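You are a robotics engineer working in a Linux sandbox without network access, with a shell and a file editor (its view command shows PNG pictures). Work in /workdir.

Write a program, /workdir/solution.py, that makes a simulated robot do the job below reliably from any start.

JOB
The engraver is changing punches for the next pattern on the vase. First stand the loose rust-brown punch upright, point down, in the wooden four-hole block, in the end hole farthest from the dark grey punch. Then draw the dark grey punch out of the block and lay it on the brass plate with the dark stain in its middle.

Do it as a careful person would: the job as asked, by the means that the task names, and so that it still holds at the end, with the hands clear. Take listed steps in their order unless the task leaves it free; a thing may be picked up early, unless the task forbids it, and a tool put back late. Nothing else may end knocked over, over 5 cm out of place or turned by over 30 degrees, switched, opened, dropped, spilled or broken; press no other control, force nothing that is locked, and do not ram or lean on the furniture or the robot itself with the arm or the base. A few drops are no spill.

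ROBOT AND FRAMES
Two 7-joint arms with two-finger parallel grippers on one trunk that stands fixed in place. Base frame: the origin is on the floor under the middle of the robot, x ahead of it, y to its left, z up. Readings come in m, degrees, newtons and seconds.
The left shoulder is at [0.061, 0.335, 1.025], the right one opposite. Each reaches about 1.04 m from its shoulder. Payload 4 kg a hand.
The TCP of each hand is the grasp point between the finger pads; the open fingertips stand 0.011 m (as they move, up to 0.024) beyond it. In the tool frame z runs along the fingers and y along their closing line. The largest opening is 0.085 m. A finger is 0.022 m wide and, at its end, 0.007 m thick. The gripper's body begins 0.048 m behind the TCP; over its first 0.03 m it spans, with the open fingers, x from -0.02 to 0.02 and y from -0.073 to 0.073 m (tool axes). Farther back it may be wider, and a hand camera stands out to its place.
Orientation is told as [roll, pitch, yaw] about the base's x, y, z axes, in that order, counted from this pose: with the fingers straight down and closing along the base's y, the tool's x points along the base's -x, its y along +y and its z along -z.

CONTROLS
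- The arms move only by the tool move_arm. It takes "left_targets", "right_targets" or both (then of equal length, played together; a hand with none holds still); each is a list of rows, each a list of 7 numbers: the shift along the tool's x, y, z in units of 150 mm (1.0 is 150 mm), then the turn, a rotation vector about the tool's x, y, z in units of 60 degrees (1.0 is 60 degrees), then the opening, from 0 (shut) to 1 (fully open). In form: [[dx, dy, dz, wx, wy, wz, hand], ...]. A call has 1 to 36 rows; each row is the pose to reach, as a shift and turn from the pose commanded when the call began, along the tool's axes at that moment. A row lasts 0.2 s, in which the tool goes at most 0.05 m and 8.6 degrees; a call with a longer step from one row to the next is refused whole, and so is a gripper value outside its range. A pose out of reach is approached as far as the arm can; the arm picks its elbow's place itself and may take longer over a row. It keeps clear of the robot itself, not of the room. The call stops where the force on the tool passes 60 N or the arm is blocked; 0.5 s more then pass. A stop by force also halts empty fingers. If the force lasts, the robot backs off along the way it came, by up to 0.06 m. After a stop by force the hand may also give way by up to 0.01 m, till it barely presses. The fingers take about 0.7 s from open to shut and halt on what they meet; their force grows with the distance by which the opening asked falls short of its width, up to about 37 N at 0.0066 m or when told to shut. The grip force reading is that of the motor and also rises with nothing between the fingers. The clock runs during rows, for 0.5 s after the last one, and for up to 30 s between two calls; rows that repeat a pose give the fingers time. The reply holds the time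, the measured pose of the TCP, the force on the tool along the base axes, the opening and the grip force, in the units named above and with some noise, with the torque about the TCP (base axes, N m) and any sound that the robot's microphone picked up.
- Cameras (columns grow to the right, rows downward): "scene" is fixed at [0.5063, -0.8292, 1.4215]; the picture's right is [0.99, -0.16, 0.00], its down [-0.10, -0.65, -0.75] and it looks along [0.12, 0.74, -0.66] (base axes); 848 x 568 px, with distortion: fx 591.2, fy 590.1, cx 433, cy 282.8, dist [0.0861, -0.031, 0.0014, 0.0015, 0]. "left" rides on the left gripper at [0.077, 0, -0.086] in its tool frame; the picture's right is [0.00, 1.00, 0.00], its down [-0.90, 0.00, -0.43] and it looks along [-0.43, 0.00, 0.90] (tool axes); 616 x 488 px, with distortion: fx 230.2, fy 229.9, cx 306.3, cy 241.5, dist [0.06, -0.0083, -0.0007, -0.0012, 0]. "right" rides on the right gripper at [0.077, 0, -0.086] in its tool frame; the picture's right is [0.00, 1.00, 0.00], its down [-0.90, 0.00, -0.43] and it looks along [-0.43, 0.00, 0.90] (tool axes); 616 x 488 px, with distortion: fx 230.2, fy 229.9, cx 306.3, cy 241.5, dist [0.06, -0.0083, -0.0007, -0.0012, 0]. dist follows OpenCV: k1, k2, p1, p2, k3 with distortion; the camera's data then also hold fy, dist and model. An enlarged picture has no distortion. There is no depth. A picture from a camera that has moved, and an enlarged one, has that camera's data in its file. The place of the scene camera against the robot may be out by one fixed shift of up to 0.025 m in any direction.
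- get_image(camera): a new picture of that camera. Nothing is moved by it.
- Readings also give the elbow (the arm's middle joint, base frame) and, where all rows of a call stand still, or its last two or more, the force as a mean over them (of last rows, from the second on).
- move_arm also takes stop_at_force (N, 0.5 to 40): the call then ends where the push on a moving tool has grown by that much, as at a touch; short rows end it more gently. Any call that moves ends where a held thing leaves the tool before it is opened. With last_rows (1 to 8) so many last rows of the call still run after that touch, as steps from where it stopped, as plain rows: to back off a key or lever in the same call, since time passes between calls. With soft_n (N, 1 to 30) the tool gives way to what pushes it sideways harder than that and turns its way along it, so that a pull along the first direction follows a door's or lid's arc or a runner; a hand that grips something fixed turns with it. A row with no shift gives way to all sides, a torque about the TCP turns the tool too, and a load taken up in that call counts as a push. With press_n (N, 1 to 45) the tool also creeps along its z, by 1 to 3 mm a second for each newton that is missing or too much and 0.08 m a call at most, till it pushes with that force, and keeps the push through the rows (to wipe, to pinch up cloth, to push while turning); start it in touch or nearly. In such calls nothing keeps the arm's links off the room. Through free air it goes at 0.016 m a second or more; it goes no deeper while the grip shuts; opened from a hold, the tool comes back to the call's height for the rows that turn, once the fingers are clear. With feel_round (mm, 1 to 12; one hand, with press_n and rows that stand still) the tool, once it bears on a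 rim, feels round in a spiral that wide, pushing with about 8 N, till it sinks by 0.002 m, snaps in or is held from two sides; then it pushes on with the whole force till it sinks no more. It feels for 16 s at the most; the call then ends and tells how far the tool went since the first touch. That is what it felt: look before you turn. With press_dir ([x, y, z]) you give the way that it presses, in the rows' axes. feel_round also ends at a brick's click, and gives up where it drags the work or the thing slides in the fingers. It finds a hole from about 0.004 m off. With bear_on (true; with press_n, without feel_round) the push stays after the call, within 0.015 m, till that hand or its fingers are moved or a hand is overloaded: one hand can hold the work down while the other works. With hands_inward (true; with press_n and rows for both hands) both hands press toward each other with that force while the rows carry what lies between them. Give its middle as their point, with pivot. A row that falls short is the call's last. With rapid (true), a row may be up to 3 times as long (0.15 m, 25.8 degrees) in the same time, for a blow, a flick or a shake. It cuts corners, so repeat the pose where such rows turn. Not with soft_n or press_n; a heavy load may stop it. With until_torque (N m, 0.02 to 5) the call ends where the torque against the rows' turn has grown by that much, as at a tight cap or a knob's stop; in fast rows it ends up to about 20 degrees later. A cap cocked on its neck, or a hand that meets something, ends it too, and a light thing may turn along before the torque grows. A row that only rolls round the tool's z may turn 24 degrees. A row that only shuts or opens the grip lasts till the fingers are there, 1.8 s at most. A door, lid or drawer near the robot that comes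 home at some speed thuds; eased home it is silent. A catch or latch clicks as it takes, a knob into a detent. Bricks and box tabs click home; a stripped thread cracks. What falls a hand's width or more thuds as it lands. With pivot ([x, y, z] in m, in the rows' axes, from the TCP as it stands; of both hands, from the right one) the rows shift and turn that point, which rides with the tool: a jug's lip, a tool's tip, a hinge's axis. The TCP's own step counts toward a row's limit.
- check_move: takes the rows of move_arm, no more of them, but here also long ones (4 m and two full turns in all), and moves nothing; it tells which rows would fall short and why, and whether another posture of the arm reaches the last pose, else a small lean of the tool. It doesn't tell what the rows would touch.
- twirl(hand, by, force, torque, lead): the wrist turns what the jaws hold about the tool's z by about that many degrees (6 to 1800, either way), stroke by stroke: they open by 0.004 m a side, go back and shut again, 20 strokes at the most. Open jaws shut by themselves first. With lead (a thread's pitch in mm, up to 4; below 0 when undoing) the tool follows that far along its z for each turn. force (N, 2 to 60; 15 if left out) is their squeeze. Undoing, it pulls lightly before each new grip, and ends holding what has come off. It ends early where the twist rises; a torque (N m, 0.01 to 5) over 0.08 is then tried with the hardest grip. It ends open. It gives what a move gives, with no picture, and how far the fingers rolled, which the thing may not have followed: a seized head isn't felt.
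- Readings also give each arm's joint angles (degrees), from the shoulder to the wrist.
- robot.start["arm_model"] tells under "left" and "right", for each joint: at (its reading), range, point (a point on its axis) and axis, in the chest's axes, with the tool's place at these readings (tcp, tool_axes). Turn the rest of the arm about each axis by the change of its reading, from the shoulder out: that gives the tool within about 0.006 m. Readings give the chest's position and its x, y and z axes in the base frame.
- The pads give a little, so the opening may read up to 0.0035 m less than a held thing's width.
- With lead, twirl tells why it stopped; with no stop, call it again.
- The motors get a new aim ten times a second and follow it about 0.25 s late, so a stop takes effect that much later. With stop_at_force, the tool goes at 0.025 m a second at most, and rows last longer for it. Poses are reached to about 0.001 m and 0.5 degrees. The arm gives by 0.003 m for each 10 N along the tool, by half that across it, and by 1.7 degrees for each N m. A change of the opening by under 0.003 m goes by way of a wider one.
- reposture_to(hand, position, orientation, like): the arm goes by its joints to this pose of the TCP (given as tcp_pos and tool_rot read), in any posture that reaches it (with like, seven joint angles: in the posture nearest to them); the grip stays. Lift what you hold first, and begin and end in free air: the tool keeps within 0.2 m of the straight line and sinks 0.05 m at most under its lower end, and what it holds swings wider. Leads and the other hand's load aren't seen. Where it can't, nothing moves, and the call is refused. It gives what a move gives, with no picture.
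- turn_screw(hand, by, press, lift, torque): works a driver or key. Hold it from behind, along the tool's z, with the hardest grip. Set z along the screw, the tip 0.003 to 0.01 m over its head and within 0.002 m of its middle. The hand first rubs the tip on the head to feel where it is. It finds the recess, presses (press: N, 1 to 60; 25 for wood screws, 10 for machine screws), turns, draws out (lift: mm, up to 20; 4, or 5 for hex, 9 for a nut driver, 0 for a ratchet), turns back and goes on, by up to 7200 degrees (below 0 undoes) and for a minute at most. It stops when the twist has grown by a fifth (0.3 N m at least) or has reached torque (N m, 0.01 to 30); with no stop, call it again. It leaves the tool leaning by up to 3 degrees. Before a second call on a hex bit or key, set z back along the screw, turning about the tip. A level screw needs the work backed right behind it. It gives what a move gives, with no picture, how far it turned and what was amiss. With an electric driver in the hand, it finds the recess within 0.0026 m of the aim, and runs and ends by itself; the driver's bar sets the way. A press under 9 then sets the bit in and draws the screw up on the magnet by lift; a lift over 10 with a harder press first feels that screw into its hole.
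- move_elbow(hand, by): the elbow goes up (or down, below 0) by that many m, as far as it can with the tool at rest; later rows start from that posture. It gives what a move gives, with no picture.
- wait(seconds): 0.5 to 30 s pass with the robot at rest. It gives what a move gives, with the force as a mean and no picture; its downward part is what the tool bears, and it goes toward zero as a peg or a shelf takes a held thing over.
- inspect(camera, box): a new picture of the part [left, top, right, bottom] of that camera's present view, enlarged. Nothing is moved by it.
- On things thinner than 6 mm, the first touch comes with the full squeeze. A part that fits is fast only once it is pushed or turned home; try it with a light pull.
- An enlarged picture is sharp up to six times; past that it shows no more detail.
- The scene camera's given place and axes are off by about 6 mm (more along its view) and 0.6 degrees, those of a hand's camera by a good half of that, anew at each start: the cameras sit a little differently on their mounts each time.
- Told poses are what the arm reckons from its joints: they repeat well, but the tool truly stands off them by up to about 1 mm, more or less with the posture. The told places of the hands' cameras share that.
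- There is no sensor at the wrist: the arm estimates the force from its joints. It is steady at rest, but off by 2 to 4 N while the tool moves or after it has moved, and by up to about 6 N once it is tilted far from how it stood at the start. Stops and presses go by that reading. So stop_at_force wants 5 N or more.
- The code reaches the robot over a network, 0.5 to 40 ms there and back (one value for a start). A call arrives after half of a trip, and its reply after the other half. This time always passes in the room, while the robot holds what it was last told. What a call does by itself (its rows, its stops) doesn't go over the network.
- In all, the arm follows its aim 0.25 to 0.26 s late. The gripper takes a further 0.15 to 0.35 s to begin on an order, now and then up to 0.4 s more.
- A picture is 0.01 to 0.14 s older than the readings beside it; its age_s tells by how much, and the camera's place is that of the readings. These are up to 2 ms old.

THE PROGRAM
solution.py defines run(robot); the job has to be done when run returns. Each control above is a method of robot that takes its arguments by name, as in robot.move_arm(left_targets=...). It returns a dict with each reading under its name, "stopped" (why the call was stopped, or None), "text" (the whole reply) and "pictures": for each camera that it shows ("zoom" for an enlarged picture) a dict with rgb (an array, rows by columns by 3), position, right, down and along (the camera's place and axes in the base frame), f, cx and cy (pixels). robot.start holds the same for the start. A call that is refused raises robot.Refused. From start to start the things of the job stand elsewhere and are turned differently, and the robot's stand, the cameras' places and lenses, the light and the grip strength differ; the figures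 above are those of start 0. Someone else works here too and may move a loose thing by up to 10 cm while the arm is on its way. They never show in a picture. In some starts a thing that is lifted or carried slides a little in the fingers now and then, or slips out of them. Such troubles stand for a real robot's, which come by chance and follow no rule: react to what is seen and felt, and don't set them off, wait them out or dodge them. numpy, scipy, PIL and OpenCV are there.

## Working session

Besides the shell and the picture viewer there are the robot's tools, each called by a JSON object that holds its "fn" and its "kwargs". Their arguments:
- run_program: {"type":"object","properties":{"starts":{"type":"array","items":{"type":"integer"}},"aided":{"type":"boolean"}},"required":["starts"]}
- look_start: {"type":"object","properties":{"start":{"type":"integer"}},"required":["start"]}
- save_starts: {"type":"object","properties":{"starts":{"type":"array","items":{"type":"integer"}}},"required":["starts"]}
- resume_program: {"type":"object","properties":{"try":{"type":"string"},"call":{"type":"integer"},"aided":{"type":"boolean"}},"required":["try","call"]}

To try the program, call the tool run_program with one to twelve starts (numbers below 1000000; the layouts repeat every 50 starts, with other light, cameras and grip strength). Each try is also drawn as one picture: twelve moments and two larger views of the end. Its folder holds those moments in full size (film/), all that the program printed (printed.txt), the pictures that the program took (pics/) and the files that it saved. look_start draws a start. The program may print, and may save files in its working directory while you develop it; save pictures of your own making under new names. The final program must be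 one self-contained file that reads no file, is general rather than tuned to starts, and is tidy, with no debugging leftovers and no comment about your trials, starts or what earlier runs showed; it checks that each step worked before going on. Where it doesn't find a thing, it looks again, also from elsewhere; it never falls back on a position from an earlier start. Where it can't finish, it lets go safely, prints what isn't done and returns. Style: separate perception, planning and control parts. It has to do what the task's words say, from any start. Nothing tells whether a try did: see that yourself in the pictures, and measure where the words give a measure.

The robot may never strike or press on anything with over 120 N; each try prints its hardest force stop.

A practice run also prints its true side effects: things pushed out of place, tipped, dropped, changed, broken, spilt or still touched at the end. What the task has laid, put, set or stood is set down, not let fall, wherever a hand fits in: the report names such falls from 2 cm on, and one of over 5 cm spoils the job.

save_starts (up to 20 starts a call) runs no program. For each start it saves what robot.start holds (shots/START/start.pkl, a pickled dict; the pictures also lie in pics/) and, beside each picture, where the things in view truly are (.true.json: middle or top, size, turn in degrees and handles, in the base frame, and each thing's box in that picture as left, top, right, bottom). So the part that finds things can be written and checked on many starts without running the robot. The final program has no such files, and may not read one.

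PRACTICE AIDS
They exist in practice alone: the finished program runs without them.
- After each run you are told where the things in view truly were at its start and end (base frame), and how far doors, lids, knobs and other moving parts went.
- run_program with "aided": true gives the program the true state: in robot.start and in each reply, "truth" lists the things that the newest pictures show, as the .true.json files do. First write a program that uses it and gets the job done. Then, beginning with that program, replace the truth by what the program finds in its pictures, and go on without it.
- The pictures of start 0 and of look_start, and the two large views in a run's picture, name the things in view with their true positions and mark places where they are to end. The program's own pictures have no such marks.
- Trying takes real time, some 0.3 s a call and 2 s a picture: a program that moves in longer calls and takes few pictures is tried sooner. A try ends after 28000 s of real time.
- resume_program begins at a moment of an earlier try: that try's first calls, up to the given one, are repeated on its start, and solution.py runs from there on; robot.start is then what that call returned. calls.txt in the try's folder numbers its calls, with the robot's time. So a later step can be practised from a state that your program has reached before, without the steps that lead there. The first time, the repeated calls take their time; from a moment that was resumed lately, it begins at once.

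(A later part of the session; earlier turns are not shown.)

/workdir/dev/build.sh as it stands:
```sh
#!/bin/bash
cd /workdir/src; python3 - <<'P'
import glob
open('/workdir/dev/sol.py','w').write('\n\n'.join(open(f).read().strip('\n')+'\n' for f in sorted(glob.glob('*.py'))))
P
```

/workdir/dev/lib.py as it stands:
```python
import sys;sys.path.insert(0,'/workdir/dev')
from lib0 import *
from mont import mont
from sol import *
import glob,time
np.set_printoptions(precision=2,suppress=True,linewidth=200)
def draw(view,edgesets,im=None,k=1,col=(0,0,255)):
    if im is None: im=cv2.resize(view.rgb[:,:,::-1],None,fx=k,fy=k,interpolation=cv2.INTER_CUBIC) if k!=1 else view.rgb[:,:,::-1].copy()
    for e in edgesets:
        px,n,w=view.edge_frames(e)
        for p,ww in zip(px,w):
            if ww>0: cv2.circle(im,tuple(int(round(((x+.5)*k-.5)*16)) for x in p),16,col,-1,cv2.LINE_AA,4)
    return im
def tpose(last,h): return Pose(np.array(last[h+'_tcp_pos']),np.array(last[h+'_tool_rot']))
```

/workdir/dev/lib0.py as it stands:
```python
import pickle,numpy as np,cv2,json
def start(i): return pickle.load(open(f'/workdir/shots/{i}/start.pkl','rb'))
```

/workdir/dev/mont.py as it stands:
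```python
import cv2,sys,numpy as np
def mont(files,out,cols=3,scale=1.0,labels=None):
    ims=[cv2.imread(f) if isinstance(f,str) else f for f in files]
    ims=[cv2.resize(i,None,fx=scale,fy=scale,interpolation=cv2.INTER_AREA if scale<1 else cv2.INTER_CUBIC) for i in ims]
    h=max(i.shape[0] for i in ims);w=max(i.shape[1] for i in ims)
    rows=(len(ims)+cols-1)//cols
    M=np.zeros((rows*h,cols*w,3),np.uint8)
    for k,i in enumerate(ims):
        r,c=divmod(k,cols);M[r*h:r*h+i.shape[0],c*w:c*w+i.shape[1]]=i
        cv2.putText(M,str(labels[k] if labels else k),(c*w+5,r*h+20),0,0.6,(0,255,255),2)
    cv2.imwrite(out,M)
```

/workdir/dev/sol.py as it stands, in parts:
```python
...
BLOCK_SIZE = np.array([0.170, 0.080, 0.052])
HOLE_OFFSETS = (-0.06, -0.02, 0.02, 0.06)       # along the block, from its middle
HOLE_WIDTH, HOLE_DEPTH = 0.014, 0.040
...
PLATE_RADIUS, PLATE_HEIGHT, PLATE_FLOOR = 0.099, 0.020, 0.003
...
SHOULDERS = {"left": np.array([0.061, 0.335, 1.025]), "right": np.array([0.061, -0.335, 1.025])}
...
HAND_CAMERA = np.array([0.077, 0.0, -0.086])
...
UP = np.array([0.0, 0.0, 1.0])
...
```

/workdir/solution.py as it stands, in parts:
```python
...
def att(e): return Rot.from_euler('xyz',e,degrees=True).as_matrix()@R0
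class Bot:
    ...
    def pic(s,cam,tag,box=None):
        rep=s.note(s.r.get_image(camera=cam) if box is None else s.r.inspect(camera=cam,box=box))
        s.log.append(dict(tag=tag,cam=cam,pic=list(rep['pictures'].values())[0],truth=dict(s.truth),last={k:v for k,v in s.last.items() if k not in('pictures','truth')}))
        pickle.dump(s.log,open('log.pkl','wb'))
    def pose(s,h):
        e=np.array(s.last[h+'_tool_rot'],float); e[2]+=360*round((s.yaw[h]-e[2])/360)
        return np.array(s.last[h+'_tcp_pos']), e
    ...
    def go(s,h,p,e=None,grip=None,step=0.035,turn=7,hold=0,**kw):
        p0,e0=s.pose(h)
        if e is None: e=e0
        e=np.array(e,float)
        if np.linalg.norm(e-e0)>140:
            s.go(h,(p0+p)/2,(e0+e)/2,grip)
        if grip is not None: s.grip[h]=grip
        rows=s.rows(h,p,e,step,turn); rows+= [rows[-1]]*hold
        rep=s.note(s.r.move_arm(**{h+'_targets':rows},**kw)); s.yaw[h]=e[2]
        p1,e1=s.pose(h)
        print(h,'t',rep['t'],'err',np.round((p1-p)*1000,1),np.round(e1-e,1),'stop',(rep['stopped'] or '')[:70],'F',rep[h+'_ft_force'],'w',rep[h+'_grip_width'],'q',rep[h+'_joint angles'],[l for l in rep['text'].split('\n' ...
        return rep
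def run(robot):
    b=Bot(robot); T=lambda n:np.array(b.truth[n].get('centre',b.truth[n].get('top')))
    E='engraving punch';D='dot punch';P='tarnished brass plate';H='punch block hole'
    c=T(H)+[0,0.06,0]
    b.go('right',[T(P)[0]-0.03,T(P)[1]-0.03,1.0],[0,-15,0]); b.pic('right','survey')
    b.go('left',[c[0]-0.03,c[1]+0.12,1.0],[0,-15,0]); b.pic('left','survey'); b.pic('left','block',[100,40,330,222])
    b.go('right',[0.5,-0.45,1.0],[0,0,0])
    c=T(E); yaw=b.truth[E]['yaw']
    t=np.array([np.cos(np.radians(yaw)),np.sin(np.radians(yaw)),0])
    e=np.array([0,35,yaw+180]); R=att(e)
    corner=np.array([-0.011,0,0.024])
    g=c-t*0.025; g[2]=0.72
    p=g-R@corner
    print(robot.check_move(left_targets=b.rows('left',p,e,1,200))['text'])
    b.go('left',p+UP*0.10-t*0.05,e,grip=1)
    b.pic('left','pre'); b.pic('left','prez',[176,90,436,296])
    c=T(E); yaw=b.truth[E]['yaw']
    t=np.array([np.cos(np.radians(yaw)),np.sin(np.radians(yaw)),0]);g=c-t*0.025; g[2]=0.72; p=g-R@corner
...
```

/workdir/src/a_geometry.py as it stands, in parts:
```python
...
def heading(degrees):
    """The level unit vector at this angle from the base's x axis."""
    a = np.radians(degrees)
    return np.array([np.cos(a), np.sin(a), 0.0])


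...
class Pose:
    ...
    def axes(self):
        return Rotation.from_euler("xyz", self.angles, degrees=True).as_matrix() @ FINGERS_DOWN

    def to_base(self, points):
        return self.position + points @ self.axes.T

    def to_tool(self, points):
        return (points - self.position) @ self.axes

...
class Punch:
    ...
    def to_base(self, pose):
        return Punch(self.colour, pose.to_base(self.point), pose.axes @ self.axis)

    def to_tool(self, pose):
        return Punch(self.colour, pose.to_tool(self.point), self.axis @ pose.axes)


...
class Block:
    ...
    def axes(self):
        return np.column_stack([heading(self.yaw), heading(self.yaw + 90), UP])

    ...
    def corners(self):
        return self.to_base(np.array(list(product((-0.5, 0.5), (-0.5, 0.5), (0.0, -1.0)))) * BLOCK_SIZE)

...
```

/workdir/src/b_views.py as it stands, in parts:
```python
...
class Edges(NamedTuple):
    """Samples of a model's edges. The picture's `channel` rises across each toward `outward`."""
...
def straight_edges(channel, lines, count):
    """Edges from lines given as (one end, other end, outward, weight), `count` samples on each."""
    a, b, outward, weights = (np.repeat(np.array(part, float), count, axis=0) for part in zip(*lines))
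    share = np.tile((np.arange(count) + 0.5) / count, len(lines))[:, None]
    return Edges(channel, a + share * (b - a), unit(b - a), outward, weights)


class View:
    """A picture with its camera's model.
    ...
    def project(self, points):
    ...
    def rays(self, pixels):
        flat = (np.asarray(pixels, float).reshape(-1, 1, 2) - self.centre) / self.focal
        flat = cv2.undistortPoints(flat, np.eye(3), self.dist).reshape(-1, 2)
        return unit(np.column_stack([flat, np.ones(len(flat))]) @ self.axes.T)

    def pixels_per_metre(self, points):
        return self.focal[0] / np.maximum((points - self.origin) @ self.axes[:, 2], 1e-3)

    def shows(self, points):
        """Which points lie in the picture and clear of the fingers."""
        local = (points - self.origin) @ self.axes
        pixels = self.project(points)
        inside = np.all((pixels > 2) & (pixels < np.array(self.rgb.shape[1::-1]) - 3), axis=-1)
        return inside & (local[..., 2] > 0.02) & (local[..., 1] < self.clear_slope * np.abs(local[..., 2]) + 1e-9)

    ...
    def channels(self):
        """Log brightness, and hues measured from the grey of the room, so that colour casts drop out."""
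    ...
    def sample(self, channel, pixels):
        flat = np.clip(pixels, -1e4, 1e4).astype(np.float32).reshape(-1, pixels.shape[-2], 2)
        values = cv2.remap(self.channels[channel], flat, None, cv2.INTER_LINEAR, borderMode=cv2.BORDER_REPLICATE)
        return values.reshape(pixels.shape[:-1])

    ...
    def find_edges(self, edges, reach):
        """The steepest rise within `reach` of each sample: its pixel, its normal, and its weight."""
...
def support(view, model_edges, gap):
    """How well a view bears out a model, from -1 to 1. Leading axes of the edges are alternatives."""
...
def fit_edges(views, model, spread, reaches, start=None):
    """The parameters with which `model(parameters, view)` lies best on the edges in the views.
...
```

View /workdir/dev/m0.png

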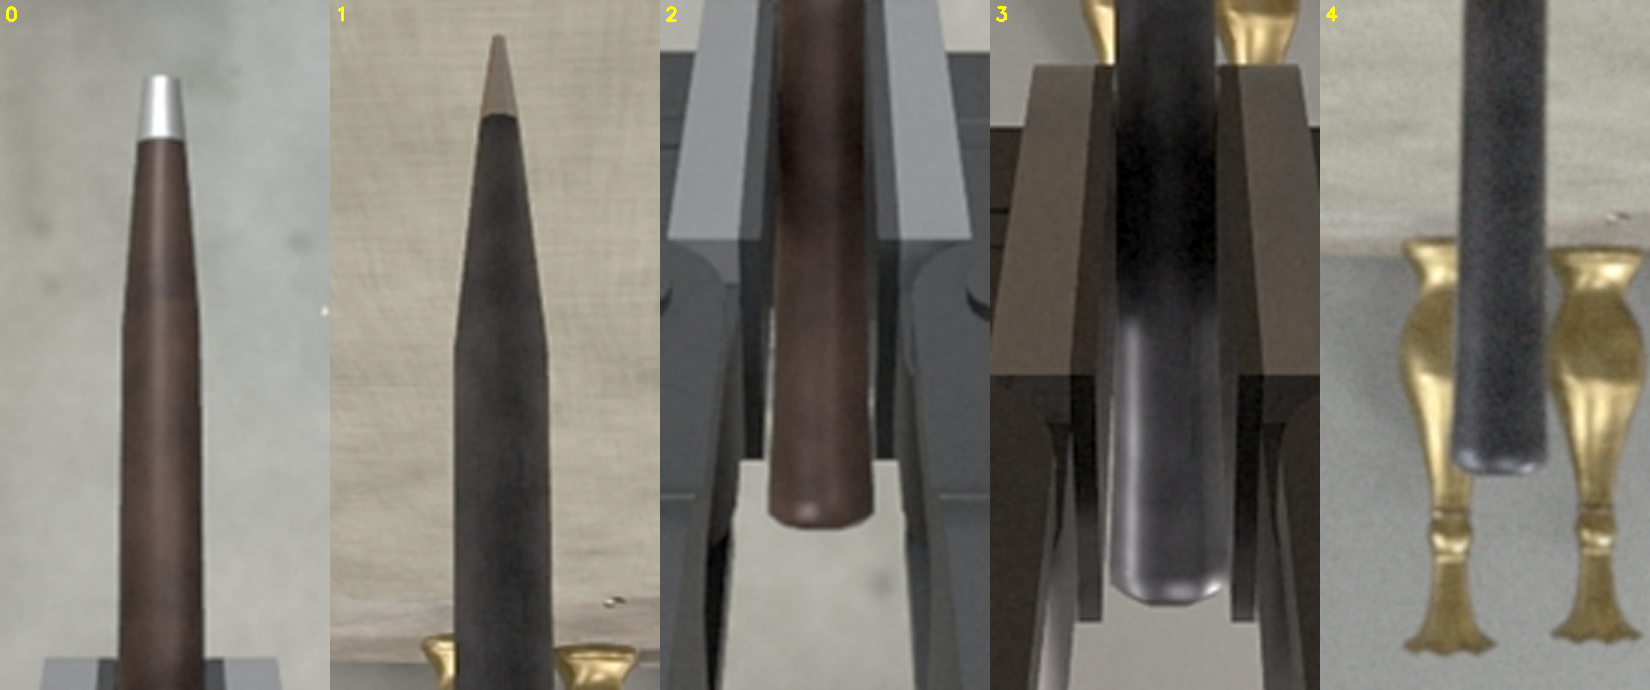

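```bash
cd /workdir; cat > src/c_block.py <<'E'
# ======================================================================================
# Perception: the hand cameras' mounts, the block and the plate
# ======================================================================================

def open_hand_outline():
    """The outline of the fully open pads and of the palm, dark against the bench (tool frame)."""
    lines = []
    for side in (-1.0, 1.0):
        inner, outer, tip = side * PAD_INNER, side * PAD_OUTER, PAD_TIP
        lines += [((0.011, inner + side * 0.002, tip), (0.011, outer - side * 0.001, tip), (0, 0, 1), 1.5),
                  ((0.008, inner, tip), (-0.008, inner, tip), (0, -side, 0), 1.0),
                  ((-0.0105, inner, tip - 0.005), (-0.0105, inner, tip - 0.034), (0, -side, 0), 1.0),
                  ((0.011, outer, tip - 0.001), (0.011, outer, tip - 0.006), (0, side, 0), 0.5)]
    return straight_edges("light", lines, 8)


PAD_INNER, PAD_OUTER, PAD_TIP = 0.0425, 0.050, 0.011


def calibrate_mount(picture, pose):
    """How a hand camera truly sits, from where its open fingers appear. None if they don't stand out."""
    view = View(picture)
    outline = open_hand_outline()
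    outline = Edges(outline.channel, pose.to_base(outline.points), outline.tangents @ pose.axes.T,
                    outline.outward @ pose.axes.T, outline.weights)

    def model(mount, _view=None):
        local = (outline.points - view.origin) @ view.axes - mount[..., None, :3]
        local = local @ Rotation.from_rotvec(mount[..., 3:]).as_matrix()
        return [outline._replace(points=view.origin + local @ view.axes.T)]

    steps = np.arange(-0.016, 0.0161, 0.001)
    trials = np.array([(*shift, 0, 0, 0) for shift in product(steps[2:-2], steps[2:-2], steps[::2])])
    start = trials[np.argmax(support(view, model(trials), 0.001))]
    mount = fit_edges([view], model, [0.008] * 3 + [0.002] * 3, (0.002, 0.001, 0.0006), start)
    return mount if support(view, model(mount), 0.0008) > 0.6 else None


def block_edges(block, view):
    """The block's outline against the bench, and the rims of its holes."""
    eye = (view.origin - block.top) @ block.axes
    half = BLOCK_SIZE[:2] / 2 - 0.0004
    outline, rims = [], []
    for across, sign in product((0, 1), (-1.0, 1.0)):
        out, along = np.eye(3)[across] * sign, np.eye(3)[1 - across]
        top = out * half[across]
        foot, run = top - UP * BLOCK_SIZE[2], along * (half[1 - across] - 0.004)
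        faces_eye = eye[across] * sign > half[across]
        outline += [(top - run, top + run, out + UP, 0.0 if faces_eye else 1.0),
                    (foot - run, foot + run, out - UP, 0.3 if faces_eye else 0.0)]
        for offset in HOLE_OFFSETS:
            rim, run = np.array([offset, 0.0, 0.0]) + out * HOLE_WIDTH / 2, along * HOLE_WIDTH * 0.4
            rims.append((rim - run, rim + run, out, 1.0))
    return [Edges(edges.channel, block.to_base(edges.points), edges.tangents @ block.axes.T,
                  edges.outward @ block.axes.T, edges.weights)
            for edges in (straight_edges("not wood", outline, 12), straight_edges("light", rims, 4))]


def refine_block(views, guess, reaches=(0.008, 0.004, 0.002, 0.001)):
    """The block near `guess`, or None if the views don't show one there."""
    def moved(by):
        return Block(guess.top + by[:3], guess.yaw + by[3])

    block = moved(fit_edges(views, lambda by, view: block_edges(moved(by), view), [0.01, 0.01, 0.01, 5.0], reaches))
    for view in views:
        outline, rims = block_edges(block, view)
        if support(view, [outline], 0.003) < 0.5 or support(view, [rims], 0.002) < 0.3:
            return None
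    return block


def block_from_outline(view, hull):
    """The place of a block whose outline best covers this convex one, and how well (0 to 1)."""
    area = cv2.contourArea(hull)
    moments = cv2.moments(hull)
    ray = view.rays([moments["m10"] / moments["m00"], moments["m01"] / moments["m00"]])[0]

    def outline(place):
        return cv2.convexHull(view.project(Block(place[:3], place[3]).corners()).astype(np.float32))

    def overlap(place):
        trial = outline(place)
        shared = cv2.intersectConvexConvex(trial, hull)[0]
        return shared / (area + cv2.contourArea(trial) - shared)

    def sized(yaw):
        distance = 0.6
        for _ in range(3):
            place = np.array([*(view.origin + ray * distance + UP * BLOCK_SIZE[2] / 2), yaw])
            distance *= np.sqrt(cv2.contourArea(outline(place)) / area)
        return place

    start = max((sized(yaw) for yaw in range(-90, 90, 10)), key=overlap)
    simplex = start + np.vstack([np.zeros(4), np.diag([0.006, 0.006, 0.006, 4.0])])
    best = minimize(lambda place: -overlap(place), start, method="Nelder-Mead",
                    options={"initial_simplex": simplex, "maxfev": 250})
    return Block(best.x[:3], best.x[3]), -best.fun


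def spot_blocks(view):
    """Rough places of wood-coloured things of the block's shape within reach, the likeliest first."""
    wood = (view.channels["not wood"] < -0.085).astype(np.uint8)
    wood = cv2.morphologyEx(wood, cv2.MORPH_OPEN, np.ones((3, 3), np.uint8))
    wood = cv2.morphologyEx(wood, cv2.MORPH_CLOSE, np.ones((5, 5), np.uint8))
    found = []
    for contour in cv2.findContours(wood, cv2.RETR_EXTERNAL, cv2.CHAIN_APPROX_SIMPLE)[0]:
        if cv2.contourArea(contour) > 500:
            block, overlap = block_from_outline(view, cv2.convexHull(contour).astype(np.float32))
            if overlap > 0.7 and within_reach(block.top):
                found.append((overlap, block))
    return [block for _, block in sorted(found, key=lambda pair: -pair[0])]


def find_block(view):
    """The four-hole block in a close view, or None."""
    return next(filter(None, (refine_block([view], guess) for guess in spot_blocks(view))), None)


def within_reach(points):
    """Whether points lie ahead of the robot and at arm's length of a shoulder."""
    nearest = np.min([np.linalg.norm(points - shoulder, axis=-1) for shoulder in SHOULDERS.values()], axis=0)
    return (nearest < 1.04) & (points[..., 0] > 0.3)


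def level_map(view, channel, height, pitch):
    """A channel as seen from straight above on a level plane: its points, values, and which are in view."""
    x, y = np.meshgrid(np.arange(0.3, 1.1, pitch), np.arange(-0.95, 0.95, pitch), indexing="ij")
    points = np.dstack([x, y, np.full_like(x, height)])
    seen = view.shows(points) & within_reach(points)
    return points, view.sample(channel, view.project(points)), seen


def plate_edges(centre):
    """The rim of a plate whose foot has its middle at `centre`."""
    outward = np.array([heading(a) for a in range(0, 360, 5)])
    points = centre + UP * PLATE_HEIGHT + outward * PLATE_RADIUS
    return [Edges("not brass", points, np.cross(UP, outward), outward, np.ones(len(points)))]


def refine_plate(view, guess, enough=0.45):
    """The middle of the foot of the plate near `guess`, or None if the view doesn't show one there."""
    by = fit_edges([view], lambda by, _: plate_edges(guess + [*by, 0.0]), [0.02, 0.02], (0.02, 0.01, 0.005))
    centre = guess + [*by, 0.0]
    return centre if support(view, plate_edges(centre), 0.008) > enough else None


def stain_depth(view, centre):
    """How much darker the middle of a plate is than the rest of its floor (log brightness)."""
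    def brightness(radii):
        points = centre + UP * PLATE_FLOOR + np.array([heading(a) * r for a in range(0, 360, 15) for r in radii])
        return np.median(view.sample("light", view.project(points)))
    return brightness((0.045, 0.052)) - brightness((0.008, 0.013, 0.018))


def find_plate(view, bench):
    """The middle of the foot of the brass plate with the plainest stain, or None."""
    pitch = 0.005
    points, hue, seen = level_map(view, "not brass", bench + PLATE_HEIGHT, pitch)
    radius = pitch * np.hypot(*np.mgrid[-26:27, -26:27])
    disc, ring = radius < PLATE_RADIUS, (radius > PLATE_RADIUS + 0.005) & (radius < PLATE_RADIUS + 0.03)
    score = cv2.filter2D((seen & (hue < -0.1)).astype(np.float32), -1, disc / disc.sum() - ring / ring.sum())
    peaks = (score > 0.4) & (score == cv2.dilate(score, np.ones((25, 25), np.uint8)))
    plates = [refine_plate(view, guess - UP * PLATE_HEIGHT) for guess in points[peaks][:6]]
    plates = [centre for centre in plates if centre is not None and stain_depth(view, centre) > 0.03]
    return max(plates, key=lambda centre: stain_depth(view, centre), default=None)
E
dev/build.sh
cat > dev/t1.py <<'E'
from lib import *
for i in range(20):
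    s=start(i);T={}
    for c in ['scene','left','right']:
        for t in json.load(open(f'shots/{i}/pics/000_{c}.true.json'))['things']: T[t['name']]=t
    top=np.array(T['punch block hole']['top'])+[0,.06,.04]; P=np.array(T['tarnished brass plate']['centre'])-[0,0,.01]
    t0=time.time(); v=View(s['pictures']['scene']); B=spot_blocks(v); t1=time.time()
    p=find_plate(v,0.72)
    m=[calibrate_mount(s['pictures'][h],tpose(s,h)) for h in('left','right')]
    print(i,[(np.round((b.top-top)*1000),round(b.yaw)) for b in B],None if p is None else (np.round((p-P)*1000),round(float(stain_depth(v,p)),2)),[None if x is None else np.round(x*1000,1) for x in m],round(t1-t0,1),round(time.time()-t1,1))
E
cd /workdir; python3 dev/t1.py | sed 's/array//g'
```

```text
0 [(([ 26.,  20., -46.]), -91), (([191.,  -7., 390.]), 54)] (([ 10., -13.,   0.]), 0.44) [([-0.1, -2.3,  4.7,  1. , -0.4, -1. ]), ([-3.6, -2.2, -4.4,  0.9, -0. , -0. ])] 0.2 1.0
1 [(([-11.,  18., -28.]), -90), (([258.,   4., 369.]), 59)] (([-13., -10.,   0.]), 0.37) [([ 1.6,  0.8,  3.4,  1. , -0.7, -5.2]), ([-0.7,  2.7,  1.3, -0. , -2. ,  1. ])] 0.1 0.8
2 [(([ -5.,   8., -26.]), -90), (([338., 365., 249.]), 62)] (([-12., -15.,   0.]), 0.37) [([-2.8,  0.8, -3.2,  0.5,  0.4, -2.5]), ([ 0.,  0.,  0., -0.,  0., -0.])] 0.1 0.9
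3 [(([  1.,   4., -34.]), -90)] (([ 12., -17.,   0.]), 0.31) [([ 2.1,  0.3, -5.5,  0.5,  0.2, -0.3]), ([ 0.7, -4.5,  9.3,  0.9,  0.3,  0.7])] 0.1 0.8
4 [(([  7.,  -0., -25.]), -90)] (([ 12., -19.,   0.]), 0.24) [([-2.1, -3.8, -0.4,  0.7, -0.9, -4.1]), ([ 0.8, -0.2, -1. ,  0.9,  0.4,  2.9])] 0.1 0.8
5 [(([  5.,  27., -22.]), -91)] (([14.,  3.,  0.]), 0.52) [([-1.1, -4.4,  3.7,  0.8, -0.7, -2.3]), ([3.4, 1.2, 2. , 1. , 0.2, 2.8])] 0.1 0.8
6 [(([-29.,  12., -32.]), -90)] (([  2., -18.,   0.]), 0.5) [([-0.4,  2. , -4.8,  1. ,  0.2,  1.7]), ([ 1.5, -2.4, -0.5,  0.9, -0.8, -1.9])] 0.1 0.8
7 [(([ -5., -16., -25.]), -90)] (([  2., -36.,   0.]), 0.3) [([ 2.3, -2.1, -4.4,  0.8,  0.2,  0.9]), ([-0.1, -0.4, 11.8,  1.1, -1.1, -1.5])] 0.1 0.8
8 [(([ 21.,  54., -52.]), -91)] (([15., 10.,  0.]), 0.27) [([-1.3, -0.6, -4. ,  0.8, -0.2,  0.4]), ([ 4.4, -2.5, -1.8,  1. , -0.5, -2.9])] 0.1 0.7
9 [(([-25.,  20., -55.]), -90)] (([ -5., -23.,   0.]), 0.52) [([-1.6, -2.8,  0.3,  1.1,  0.2,  0.5]), ([-1. ,  4.1, -1.1,  0.9, -0. , -1.5])] 0.1 0.8
10 [(([-23.,   9., -29.]), -89)] (([ -7., -19.,   0.]), 0.48) [([ 2.7, -0.9, -1.4,  0.8,  0.1,  0.6]), ([ 0.4,  1.6,  2.4,  1. , -0.1, -2.4])] 0.1 0.8
11 [(([-10.,  31., -11.]), -90)] (([1., 5., 0.]), 0.34) [([ 1.2,  2.3, -1.6,  0.8, -0.7, -5.9]), ([-0.1, -4. ,  7.1,  0.8, -0.1,  1.1])] 0.1 0.7
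12 [(([  6.,  -1., -15.]), -90)] (([  5., -10.,   0.]), 0.19) [([ 1.3, -3.3, -0.3,  1. , -0.4, -2.7]), ([ 1.6, -0.9, -0.6,  0.9, -0.2, -0.8])] 0.1 0.8
13 [(([ 12.,  24., -29.]), -91)] (([ 1., -1.,  0.]), 0.33) [([-1.7,  1.7,  9.1,  0.9, -0.8, -5.3]), ([-5.8, -4.4, -2.5,  1. , -0.9, -6.7])] 0.1 0.8
14 [(([ -7., -13., -20.]), -89)] (([6., 4., 0.]), 0.51) [([-0.6, -2.2, -3. ,  1.1, -2. , -8.2]), ([ 1.9,  0.4,  5.8,  1. , -0.1,  0.6])] 0.1 0.7
15 [(([-9., -5., -4.]), -90), (([324.,  81., 421.]), 66)] (([-10., -16.,   0.]), 0.19) [([-2.8, -2.6,  3.7,  0.8,  0.8,  4. ]), ([ 1.2, -2.5, -1.2,  0.8,  0.7,  3.7])] 0.1 0.8
16 [(([-19.,  12., -17.]), -90)] (([-3., -9.,  0.]), 0.56) [([ 0. , -0.9,  1.3,  0.8, -0.2, -3. ]), ([-4.1, -3. , -4.4,  0.9,  1.2,  6.8])] 0.1 0.8
17 [(([ 5., -4., -3.]), -90)] (([ 4., -8.,  0.]), 0.26) [([-4.2, -3.6,  7.3,  0.9,  0.3, -0.7]), ([-1.6,  1.4,  3.4,  1. ,  1.9, 11.5])] 0.1 0.9
18 [(([-11.,   9., -37.]), -90)] (([ 10., -23.,   0.]), 0.62) [None, ([-0.9, -2. ,  2.1,  0.9, -0.1, -2.3])] 0.1 0.8
19 [(([-13.,  11., -22.]), -90)] (([-4., -8.,  0.]), 0.44) [([-2. , -2.2, -2.2,  0.5,  0.4,  2.1]), ([-1.6,  1.6,  4.9,  1.1,  0.5,  0.9])] 0.1 0.8
```

```bash
cd /workdir; cat > dev/t2.py <<'E'
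from lib import *
def truemount(pics,block,m0):
    m=m0.copy()
    for reach in (0.006,0.003,0.002,0.001,0.001):
        F=[]
        for p in pics:
            v=View(p,m,0.08); E=block_edges(block,v); F.append([(e,)+v.find_edges(e,reach) for e in E])
        def res(x):
            out=[x/np.array([.01]*3+[.01]*3)]
            for p,f in zip(pics,F):
                v=View(p,x)
                for e,found,n,w in f:
                    off=((v.project(e.points)-found)*n).sum(-1); sl=np.maximum(.25*reach*v.pixels_per_metre(e.points),.6)
                    out.append(np.sign(off)*np.sqrt(2*w*np.log1p((off/sl)**2)))
            return np.concatenate(out)
        m=least_squares(res,m,x_scale=1e-3).x
    return m
if __name__=='__main__':
  ims=[];D=[]
  for r in (1,2,3,4,5):
    L=pickle.load(open(f'runs/003_start{r}/log.pkl','rb'))
    top=np.array(L[0]['truth']['punch block hole']['top'])+[0,.06,.04]; B=Block(top,-90.)
    for h,cal,tags in (('left',('survey','pre'),('survey','block','pre','hover','hoverz','after')),('right',('survey',),('survey','dpre','dnear','dnearz','dover','dend'))):
        S=[l for l in L if l['cam']==h]
        ms=[calibrate_mount(l['pic'],tpose(l['last'],h)) for l in S if l['tag'] in cal]
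        mt=truemount([l['pic'] for l in S if l['tag'] in tags],B,ms[-1])
        print(r,h,'true',mt*1000,'fingers',[m*1000 for m in ms])
        for l in S:
            if l['tag'] in ('block','hoverz','dnearz','survey'):
                v=View(l['pic'],ms[-1],0.08); b=refine_block([v],B)
                print('     ',l['tag'],None if b is None else ((b.top-top)*1000,round(b.yaw,1)),[round(float(support(v,[e],g)),2) for e,g in zip(block_edges(b or B,v),(0.003,0.002))],end='')
                if r==3 and l['tag']!='survey': ims.append(draw(v,block_edges(b or B,v)))
        print()
        l=S[0]; print('      cam in tool',tpose(l['last'],h).to_tool(l['pic']['position'])*1000,l['pic']['along']@tpose(l['last'],h).axes*100)
  mont(ims,'dev/m0.png',3)
E
python3 dev/t2.py | sed 's/array//g'
```

```text
1 left true [ 1.32  3.45  2.61  1.02 -1.71 -5.43] fingers [([ 1.9 ,  0.67,  3.45,  0.94, -0.55, -3.94]), ([ 2.41,  0.21,  3.57,  1.01, -0.62, -3.34])]
      survey (([-1.29,  0.63, -4.27]), np.float64(-90.1)) [0.98, 0.96]      block (([-1.63,  1.39, -3.86]), np.float64(-90.1)) [0.97, 0.96]      hoverz (([-0.02,  1.32, -3.  ]), np.float64(-90.1)) [1.0, 1.0]
      cam in tool [ 76.86   0.3  -86.16] [-43.12  -0.01  90.22]
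1 right true [-1.35  3.55  2.14  4.02  1.24 -3.75] fingers [([-0.95,  0.5 ,  1.86,  0.98, -0.37, -3.02])]
      survey (([-0.61,  1.86, -3.01]), np.float64(-90.3)) [1.0, 0.99]      dnearz (([ 0.45,  0.08, -2.54]), np.float64(-90.4)) [1.0, 0.93]
      cam in tool [ 77.51   0.49 -86.4 ] [-43.03  -0.07  90.27]
2 left true [-0.37  4.37  2.02  2.9  -1.13 -0.28] fingers [([-0.59,  1.11,  2.67,  0.95,  0.04,  0.14]), ([-0.3 ,  0.91,  2.72,  0.99,  0.65,  1.68])]
      survey (([-1.46,  0.3 , -3.91]), np.float64(-90.1)) [0.97, 0.97]      block (([-1.39,  0.61, -3.35]), np.float64(-90.1)) [0.97, 0.96]      hoverz (([-0.01,  0.53, -2.79]), np.float64(-90.1)) [1.0, 1.0]
      cam in tool [ 76.52   0.55 -86.27] [-43.     0.12  90.28]
2 right true [-0.54  2.74  0.68  2.6  -0.18  0.58] fingers [([-0.35, -0.03, -0.4 ,  0.81, -0.18, -3.32])]
      survey (([-2.87,  1.23, -2.61]), np.float64(-90.1)) [1.0, 0.99]      dnearz (([-0.73, -0.29, -2.1 ]), np.float64(-90.1)) [1.0, 0.93]
      cam in tool [ 77.62   1.03 -86.01] [-42.96   0.05  90.3 ]
3 left true [ 1.47  2.48 -7.05  1.33  5.35 -0.93] fingers [([ 2.17,  0.5 , -6.76,  0.86, -0.05, -0.14]), ([ 1.69,  0.85, -6.5 ,  0.96, -0.42,  0.06])]
      survey (([-1.3 , -2.68, -2.47]), np.float64(-90.4)) [0.97, 0.97]      block (([-1.09, -1.61, -1.14]), np.float64(-90.2)) [0.97, 0.96]      hoverz (([ 0.2 , -0.68, -1.49]), np.float64(-90.4)) [1.0, 1.0]
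      cam in tool [ 77.35  -0.78 -85.84] [-43.11   0.08  90.23]
3 right true [ 2.22 -1.5   7.67  1.18 -4.26 -2.63] fingers [([ 0.95, -4.58,  9.65,  0.87, -0.14,  0.84])]
      survey (([ 1.6 ,  3.11, -4.64]), np.float64(-90.4)) [1.0, 0.98]      dnearz (([ 1.  , -0.02, -3.19]), np.float64(-90.1)) [1.0, 0.93]
      cam in tool [ 76.45  -0.71 -86.09] [-43.25  -0.03  90.16]
4 left true [-3.23 -1.22 -1.79  4.36  2.68 -2.78] fingers [([-2.62, -4.07, -1.26,  0.93, -0.23, -1.17]), ([-3.19, -4.6 , -1.03,  1.  , -0.25, -0.83])]
      survey (([-0.97, -1.35, -3.47]), np.float64(-90.2)) [0.97, 0.98]      block (([-1.24, -0.87, -2.65]), np.float64(-90.2)) [0.97, 0.96]      hoverz (([ 0.18, -0.29, -2.75]), np.float64(-90.2)) [1.0, 1.0]
      cam in tool [ 77.27   0.13 -86.  ] [-42.93  -0.03  90.31]
4 right true [ 1.63  1.42 -3.38 -6.77 -0.77  6.32] fingers [([ 0.67,  0.06, -0.84,  0.95,  1.32,  6.96])]
      survey (([ 0.23,  2.97, -6.93]), np.float64(-90.1)) [1.0, 0.96]      dnearz (([ 0.01, -0.28, -2.56]), np.float64(-90.4)) [1.0, 0.92]
      cam in tool [ 76.77  -1.23 -85.65] [-43.01  -0.    90.28]
5 left true [-0.13 -0.54  3.9   4.99 -2.25  3.82] fingers [([-1.  , -4.52,  3.77,  0.8 ,  0.57,  2.5 ]), ([-1.68, -4.46,  4.48,  0.86,  0.48,  2.25])]
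      survey (([-0.62, -1.86, -4.18]), np.float64(-90.0)) [0.97, 0.97]      block (([-0.73, -1.01, -3.04]), np.float64(-90.0)) [0.97, 0.96]      hoverz (([-0.72, -1.26, -3.17]), np.float64(-89.8)) [1.0, 1.0]
      cam in tool [ 76.7   -0.33 -85.53] [-42.97  -0.01  90.3 ]
5 right true [ 4.08  4.45  1.6  -4.13  0.09  1.07] fingers [([3.4 , 1.24, 1.87, 1.07, 0.04, 1.72])]
      survey (([-1.65,  2.71, -5.93]), np.float64(-90.0)) [1.0, 0.98]      dnearz (([-0.52, -0.79, -4.07]), np.float64(-90.5)) [1.0, 0.94]
      cam in tool [ 75.75  -0.22 -85.56] [-42.97   0.04  90.3 ]
```

View /workdir/dev/m0.png

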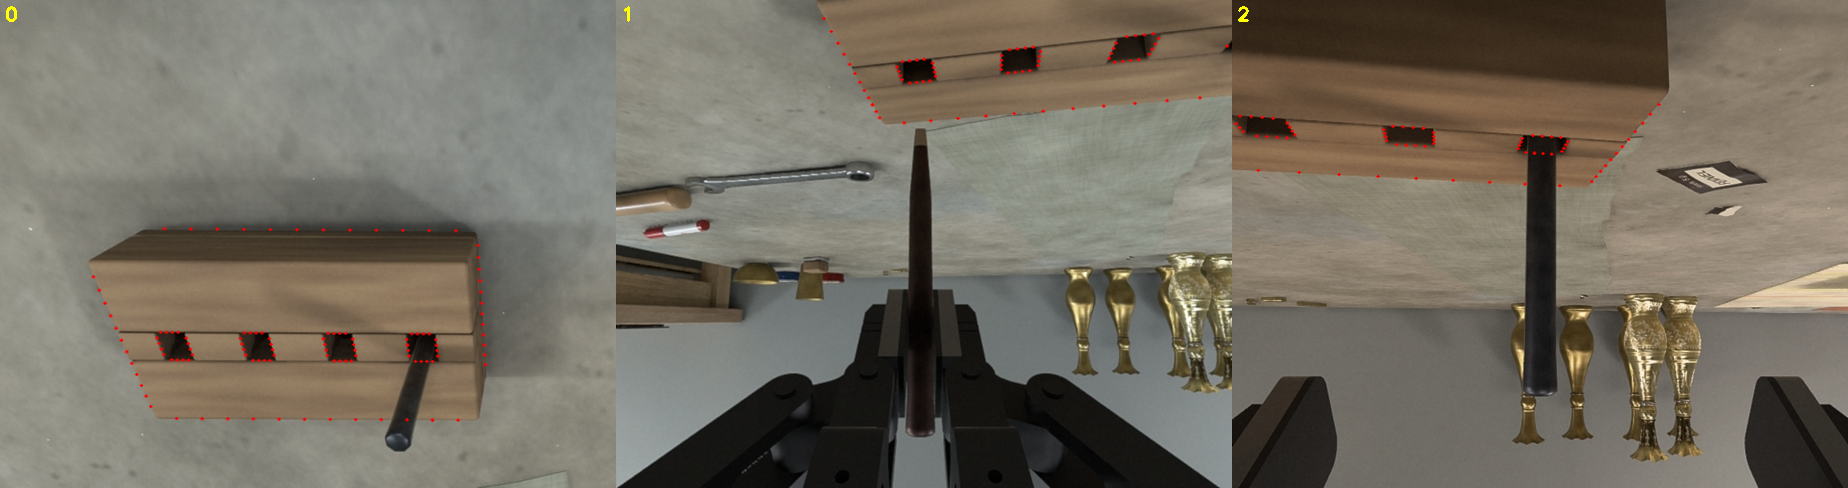

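```bash
cd /workdir; cp solution.py dev/aided1.py; python3 - <<'E'
s=open('dev/aided1.py').read()
s=s[:s.index('def run(robot)')].replace("print(h,'t'","(lambda *a:0)(h,'t'")
s+='''def run(robot):
    b=Bot(robot); top=np.array(b.truth['punch block hole']['top'])+[0,0.06,0.04]
    for h,sg in (('left',1),('right',-1)):
        for yaw,pitch,d in ((20,-20,.26),(0,-55,.22),(60,-40,.24),(100,0,.22),(150,25,.22),(190,35,.24)):
            e=np.array([0,pitch,sg*yaw]); R=att(e)
            p=top-R@np.array([0.077-0.03*(pitch<-30),0,-0.086+d+0.04])
            b.go(h,p,e); b.pic(h,'v')
            if yaw in (20,100): b.pic(h,'f',[186,230,426,420])
        b.go(h,[0.5,sg*0.4,1.05],[0,0,sg*60])
'''
open('solution.py','w').write(s)
E
```

```text
(no output)
```

{"fn": "run_program", "kwargs": {"starts": [50,51,54], "aided": true}}

```text
start 50: the program ran to its end; ended at 39 s after 32 calls; force stops 0; side effects: none; picture: runs/004_start50/film.png
truly, at the start (base frame, m): engraving punch middle [0.671, 0.207, 0.724], turned -91.0 degrees; punch block hole top [0.7, -0.11, 0.732], turned -90.0 degrees; dot punch middle [0.704, 0.01, 0.789], turned -90.0 degrees; tarnished brass plate middle [0.643, -0.369, 0.73], turned -128.0 degrees; wooden beater middle [0.72, 0.37, 0.736], turned 0.0 degrees; punch block middle [0.7, -0.05, 0.746], turned -90.0 degrees
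truly, at the end (base frame, m): engraving punch middle [0.671, 0.207, 0.724], turned -91.0 degrees; punch block hole top [0.7, -0.11, 0.732], turned -90.0 degrees; dot punch middle [0.704, 0.01, 0.789], turned -90.0 degrees; tarnished brass plate middle [0.643, -0.369, 0.73], turned -128.0 degrees; wooden beater middle [0.72, 0.37, 0.736], turned 0.0 degrees

start 51: the program ran to its end; ended at 35 s after 31 calls; force stops 0; side effects: none; picture: runs/004_start51/film.png
truly, at the start (base frame, m): engraving punch middle [0.671, 0.257, 0.724], turned -91.0 degrees; punch block hole top [0.7, -0.06, 0.732], turned -90.0 degrees; dot punch middle [0.704, 0.06, 0.789], turned -90.0 degrees; tarnished brass plate middle [0.724, -0.265, 0.73], turned 88.0 degrees; punch block middle [0.7, 0.0, 0.746], turned -90.0 degrees; wooden beater middle [0.72, 0.42, 0.736], turned 0.0 degrees; spanner middle [0.92, -0.25, 0.725], turned -85.0 degrees
truly, at the end (base frame, m): engraving punch middle [0.671, 0.257, 0.724], turned -91.0 degrees; punch block hole top [0.7, -0.06, 0.732], turned -90.0 degrees; dot punch middle [0.704, 0.06, 0.789], turned -90.0 degrees; tarnished brass plate middle [0.724, -0.265, 0.73], turned 88.0 degrees; wooden beater middle [0.72, 0.42, 0.736], turned 0.0 degrees

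start 54: the program ran to its end; ended at 34 s after 32 calls; force stops 0; side effects: none; picture: runs/004_start54/film.png
truly, at the start (base frame, m): engraving punch middle [0.671, 0.207, 0.724], turned -91.0 degrees; punch block hole top [0.7, -0.11, 0.732], turned -90.0 degrees; dot punch middle [0.704, 0.01, 0.789], turned -90.0 degrees; tarnished brass plate middle [0.631, -0.407, 0.73], turned 167.0 degrees; punch block middle [0.7, -0.05, 0.746], turned -90.0 degrees; wooden beater middle [0.72, 0.37, 0.736], turned 0.0 degrees
truly, at the end (base frame, m): engraving punch middle [0.671, 0.207, 0.724], turned -91.0 degrees; punch block hole top [0.7, -0.11, 0.732], turned -90.0 degrees; dot punch middle [0.704, 0.01, 0.789], turned -90.0 degrees; tarnished brass plate middle [0.631, -0.407, 0.73], turned 167.0 degrees; wooden beater middle [0.72, 0.37, 0.736], turned 0.0 degrees
```

```bash
cd /workdir; cat > dev/t3.py <<'E'
from lib import *
def truemount(pics,top,m0,free=True):
    m=np.r_[m0,0,0,0,0]
    for reach in (0.006,0.003,0.002,0.001,0.001):
        F=[]
        for p in pics:
            v=View(p,m[:6],0.08); E=block_edges(Block(top+m[6:9],-90.),v); F.append([(e.points-top-m[6:9],)+v.find_edges(e,reach) for e in E])
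        def res(x):
            out=[x/np.array([.01]*3+[.01]*3+[.002,.002,.005,0.0005])]
            for p,f in zip(pics,F):
                v=View(p,x[:6])
                for k,(P,found,n,w) in enumerate(f):
                    P=P+top+x[6:9]
                    off=((v.project(P)-found)*n).sum(-1); sl=np.maximum(.25*reach*v.pixels_per_metre(P),.6)
                    out.append(np.sign(off)*np.sqrt(2*w*np.log1p((off/sl)**2)))
            return np.concatenate(out)
        r=least_squares(res,m,x_scale=1e-3); m=r.x
    return m
def nominal(p):
    a=np.radians(25.48); q=dict(p); q.update(position=HAND_CAMERA,right=np.array([0,1.,0]),down=np.array([-np.cos(a),0,-np.sin(a)]),along=np.array([-np.sin(a),0,np.cos(a)])); return q
class Id:
    axes=np.eye(3)
    def to_base(s,p): return p
if __name__=='__main__':
  out=[]
  for r in (50,51,54):
    L=pickle.load(open(f'runs/004_start{r}/log.pkl','rb'))
    top=np.array(L[0]['truth']['punch block hole']['top'])+[0,.06,.04]
    for h in ('left','right'):
        S=[l for l in L if l['cam']==h]
        ms=[calibrate_mount(nominal(l['pic']),Id()) for l in S]; ms=np.array([m for m in ms if m is not None])
        mt=truemount([l['pic'] for l in S if l['tag']=='v'],top,np.median(ms,0))
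        print(r,h,'true',mt*1000,'fingers',np.median(ms,0)*1000,len(ms),'sd',ms.std(0)*1000)
        print('   ',[tuple(np.round((b.top-top-mt[6:9])*1000,1).tolist()) for b in (refine_block([View(l['pic'],mt[:6],0.08)],Block(top,-90.)) for l in S if l['tag']=='v') if b])
        out.append((mt[:6],[nominal(l['pic']) for l in S if l['tag']=='f']))
  pickle.dump(out,open('dev/mounts.pkl','wb'))
  ims=[]
  for m,ps in out[:2]:
      v=View(ps[1],m); ims.append(draw(v,[open_hand_outline()],k=1.5))
  mont(ims,'dev/m0.png',2)
E
python3 dev/t3.py | sed 's/array//g'
```

```text
50 left true [ -2.35   1.78  -5.38 -11.31  -1.04 -10.81   1.98  -0.24   1.16   0.  ] fingers [-1.97  0.3  -4.34  0.98 -0.45 -2.89] 8 sd [0.11 0.03 0.16 0.04 0.14 0.88]
    [(-0.1, -0.2, 0.4), (0.5, -0.0, -0.2), (-0.1, 0.1, 0.1), (-0.0, 0.1, -0.0), (0.1, 0.1, -0.1), (-0.2, 0.0, 0.1)]
50 right true [ 5.39  0.11  2.13  4.25  6.16 -7.29  0.96 -0.36 -1.66  0.  ] fingers [ 6.06 -2.21  1.97  0.75 -0.12 -1.45] 7 sd [0.81 0.41 2.2  0.26 0.81 1.51]
    [(-0.1, 0.0, 0.8), (1.1, 0.1, -1.1), (0.7, -1.5, -0.9), (-0.3, 0.3, 1.0), (-0.3, -0.3, 0.5), (-0.2, -0.0, 0.1)]
51 left true [ 2.98 -2.03 -4.18 -5.72  1.43 -6.26 -0.98  0.27 -0.75  0.  ] fingers [ 3.41 -2.34 -2.71  0.96 -0.64 -4.  ] 7 sd [0.15 0.23 0.19 0.11 0.89 3.73]
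    [(-0.3, -0.1, 0.8), (1.3, -0.1, -0.5), (0.3, 0.1, -0.2), (-0.1, -0.0, 0.5), (-0.2, 0.4, 0.1), (0.4, -0.1, -0.2)]
51 right true [-3.34 -1.19 -3.24 -0.07  7.68 -7.47 -0.94 -1.94 -1.63  0.  ] fingers [-1.32 -2.36 -2.54  0.89 -0.53 -2.49] 8 sd [0.13 0.17 0.2  0.28 0.7  3.05]
    [(-0.7, 0.7, 2.1), (0.5, -0.1, -0.4), (-0.1, 0.2, 0.5), (-0.3, -0.0, 0.3), (-0.1, 0.0, 0.3), (-0.3, 0.3, 0.0)]
54 left true [ 4.28 -5.61 -4.61 -5.15 -5.86 -9.27  0.46 -0.94 -0.94  0.  ] fingers [ 3.07 -5.43 -1.59  0.94 -0.39 -1.07] 8 sd [0.05 0.05 0.08 0.03 0.13 0.21]
    [(-0.5, -0.4, 1.4), (0.2, -0.1, -0.0), (0.1, -0.0, -0.1), (-0.2, 0.1, 0.1), (-0.0, 0.1, 0.0), (-0.1, 0.0, -0.0)]
54 right true [-0.27 -0.64 -2.23 -6.    0.57  3.95 -0.59 -0.14 -1.35  0.  ] fingers [-0.41 -0.53 -1.27  0.9   0.51  3.7 ] 7 sd [0.97 0.52 2.36 0.46 0.74 2.81]
    [(-0.6, 0.7, 0.9), (0.9, 0.1, -0.6), (0.2, -0.7, -0.3), (0.1, -0.6, 1.4), (-0.6, -0.6, 1.6), (-0.3, 0.5, 0.5)]
```

View /workdir/dev/m0.png

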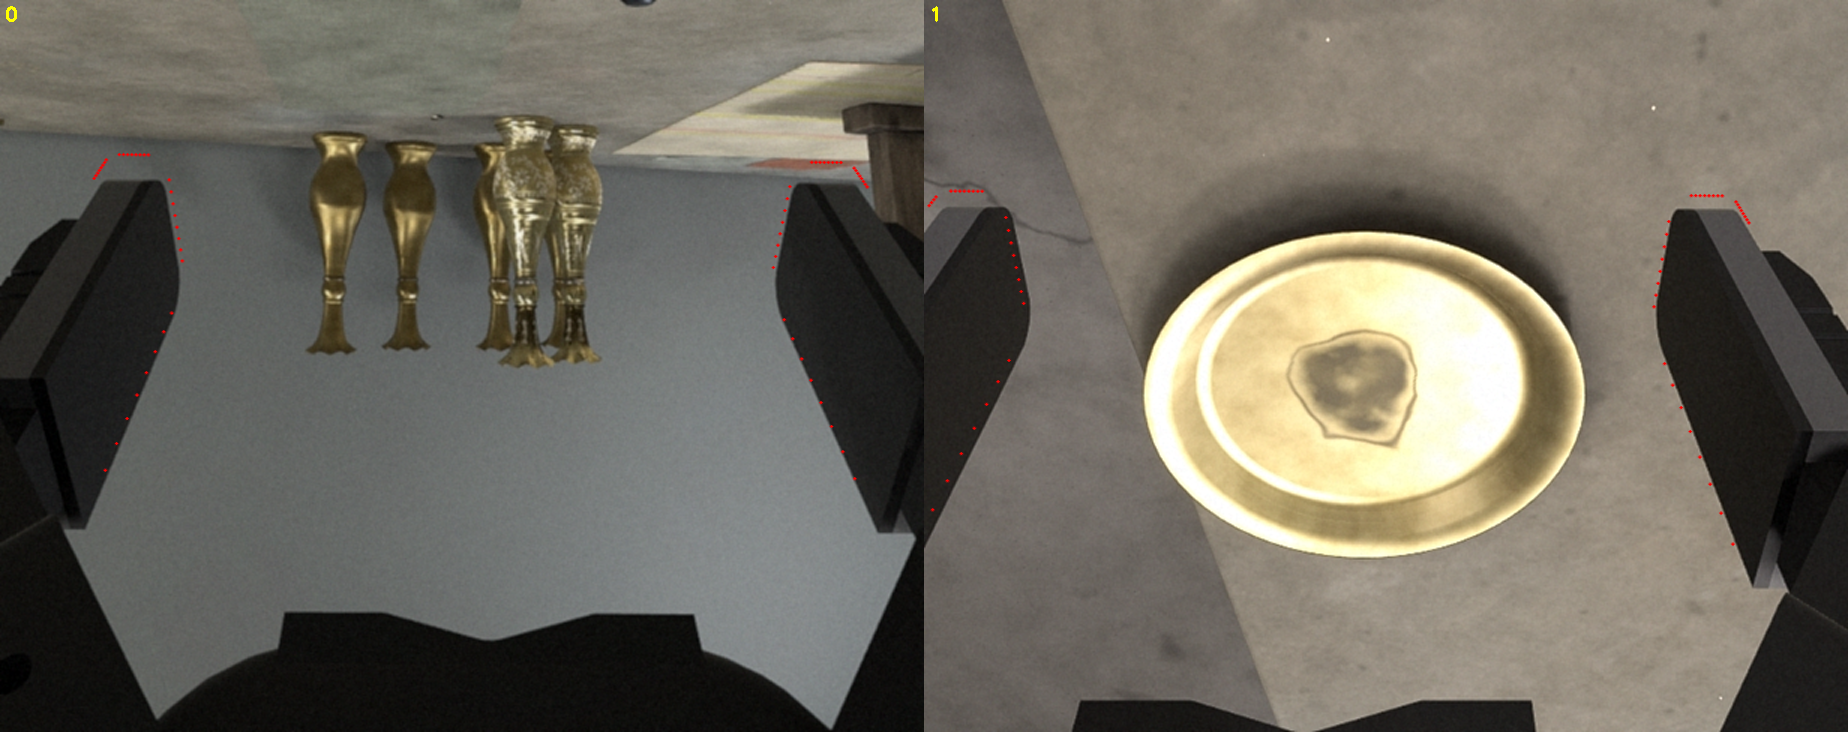

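```bash
cd /workdir; cat > dev/t4.py <<'E'
from t3 import *
import sol
data=pickle.load(open('dev/mounts.pkl','rb'))
def outline(g):
    inner0,outer0,tip,xl,px,py,pz,nx=g
    lines=[]
    for side in (-1.0, 1.0):
        inner, outer = side * inner0, side * outer0
        lines += [((0.011, inner + side * 0.002, tip), (0.011, outer - side * 0.001, tip), (0, 0, 1), 1.5),
                  ((0.006, inner, tip), (-0.005, inner, tip), (0, -side, 0), 1.0),
                  ((xl, inner, tip - 0.007), (xl, inner, tip - 0.034), (0, -side, 0), 1.0),
                  ((0.011, outer, tip - 0.001), (0.011, outer, tip - 0.006), (0, side, 0), 0.5),
                  ((px,side*0.0105,pz),(px,side*0.0165,pz),(1,0,1),1.0),
                  ((px-0.0005,side*py,pz),(px-0.003,side*py,pz),(0,side,0),0.5)]
    return straight_edges('light',lines,8)
g=np.array([.0425,.05,.0095,-.0105,.0165,.0178,-.05,0.])
V=[View(p,m) for m,ps in data for p in ps]
for it in range(2):
    d=fit_edges(V,lambda x,v:[outline(g+x)],[.003]*6+[.0005,.003],(0.005,0.005,0.004,0.004))
    g=g+d; print(g*1000)
# free the mounts again (tied to the block-based ones) to sharpen the shape
for it in range(4):
    sol.open_hand_outline=lambda:outline(g)
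    V=[];D=[]
    for m,ps in data:
        ms=[calibrate_mount(p,Id()) for p in ps]; ms=[x for x in ms if x is not None]
        mm=np.mean(ms,0); D.append(mm-m)
        V+=[View(p,mm) for p in ps]
    D=np.array(D); bias=D.mean(0)
    V=[View(v.picture,v.mount-bias) for v in V]
    g=g+fit_edges(V,lambda x,v:[outline(g+x)],[.003]*6+[.0005,.003],(0.002,0.002,0.001)); print('g',g*1000,'bias',bias*1000,'sd',D.std(0)*1000)
mont([draw(v,[outline(g)],k=1.2) for v in (V[1],V[5])],'dev/m0.png',2)
E
sed -i 's/\[0.008\] \* 3 + \[0.002\] \* 3/[0.008] * 3 + [0.005] * 3/' src/c_block.py; dev/build.sh; python3 dev/t4.py | sed 's/array//g'
```

```text
[ 41.84  49.52   8.55  -8.64  12.74  15.42 -49.62   0.  ]
[ 41.83  49.52   8.55  -8.63  11.94  15.58 -49.13   0.  ]
g [ 41.62  49.66   8.25  -8.26  11.75  15.61 -49.17   0.  ] bias [ 0.04  0.23  0.13  3.07 -0.79  3.89] sd [0.83 1.23 0.96 6.71 3.73 2.57]
g [ 41.62  49.6    8.21  -8.21  11.7   15.62 -49.13   0.  ] bias [ 0.09  0.33  0.04  3.08 -0.97  4.58] sd [0.89 1.26 0.98 6.27 3.76 2.54]
g [ 41.62  49.6    8.2   -8.23  11.68  15.62 -49.13   0.  ] bias [ 0.09  0.26  0.05  2.26 -0.96  4.57] sd [0.89 1.26 0.98 6.29 3.76 2.53]
g [ 41.62  49.6    8.21  -8.23  11.67  15.63 -49.12   0.  ] bias [ 0.09  0.27  0.06  2.34 -0.98  4.57] sd [0.89 1.26 0.98 6.27 3.76 2.54]
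```

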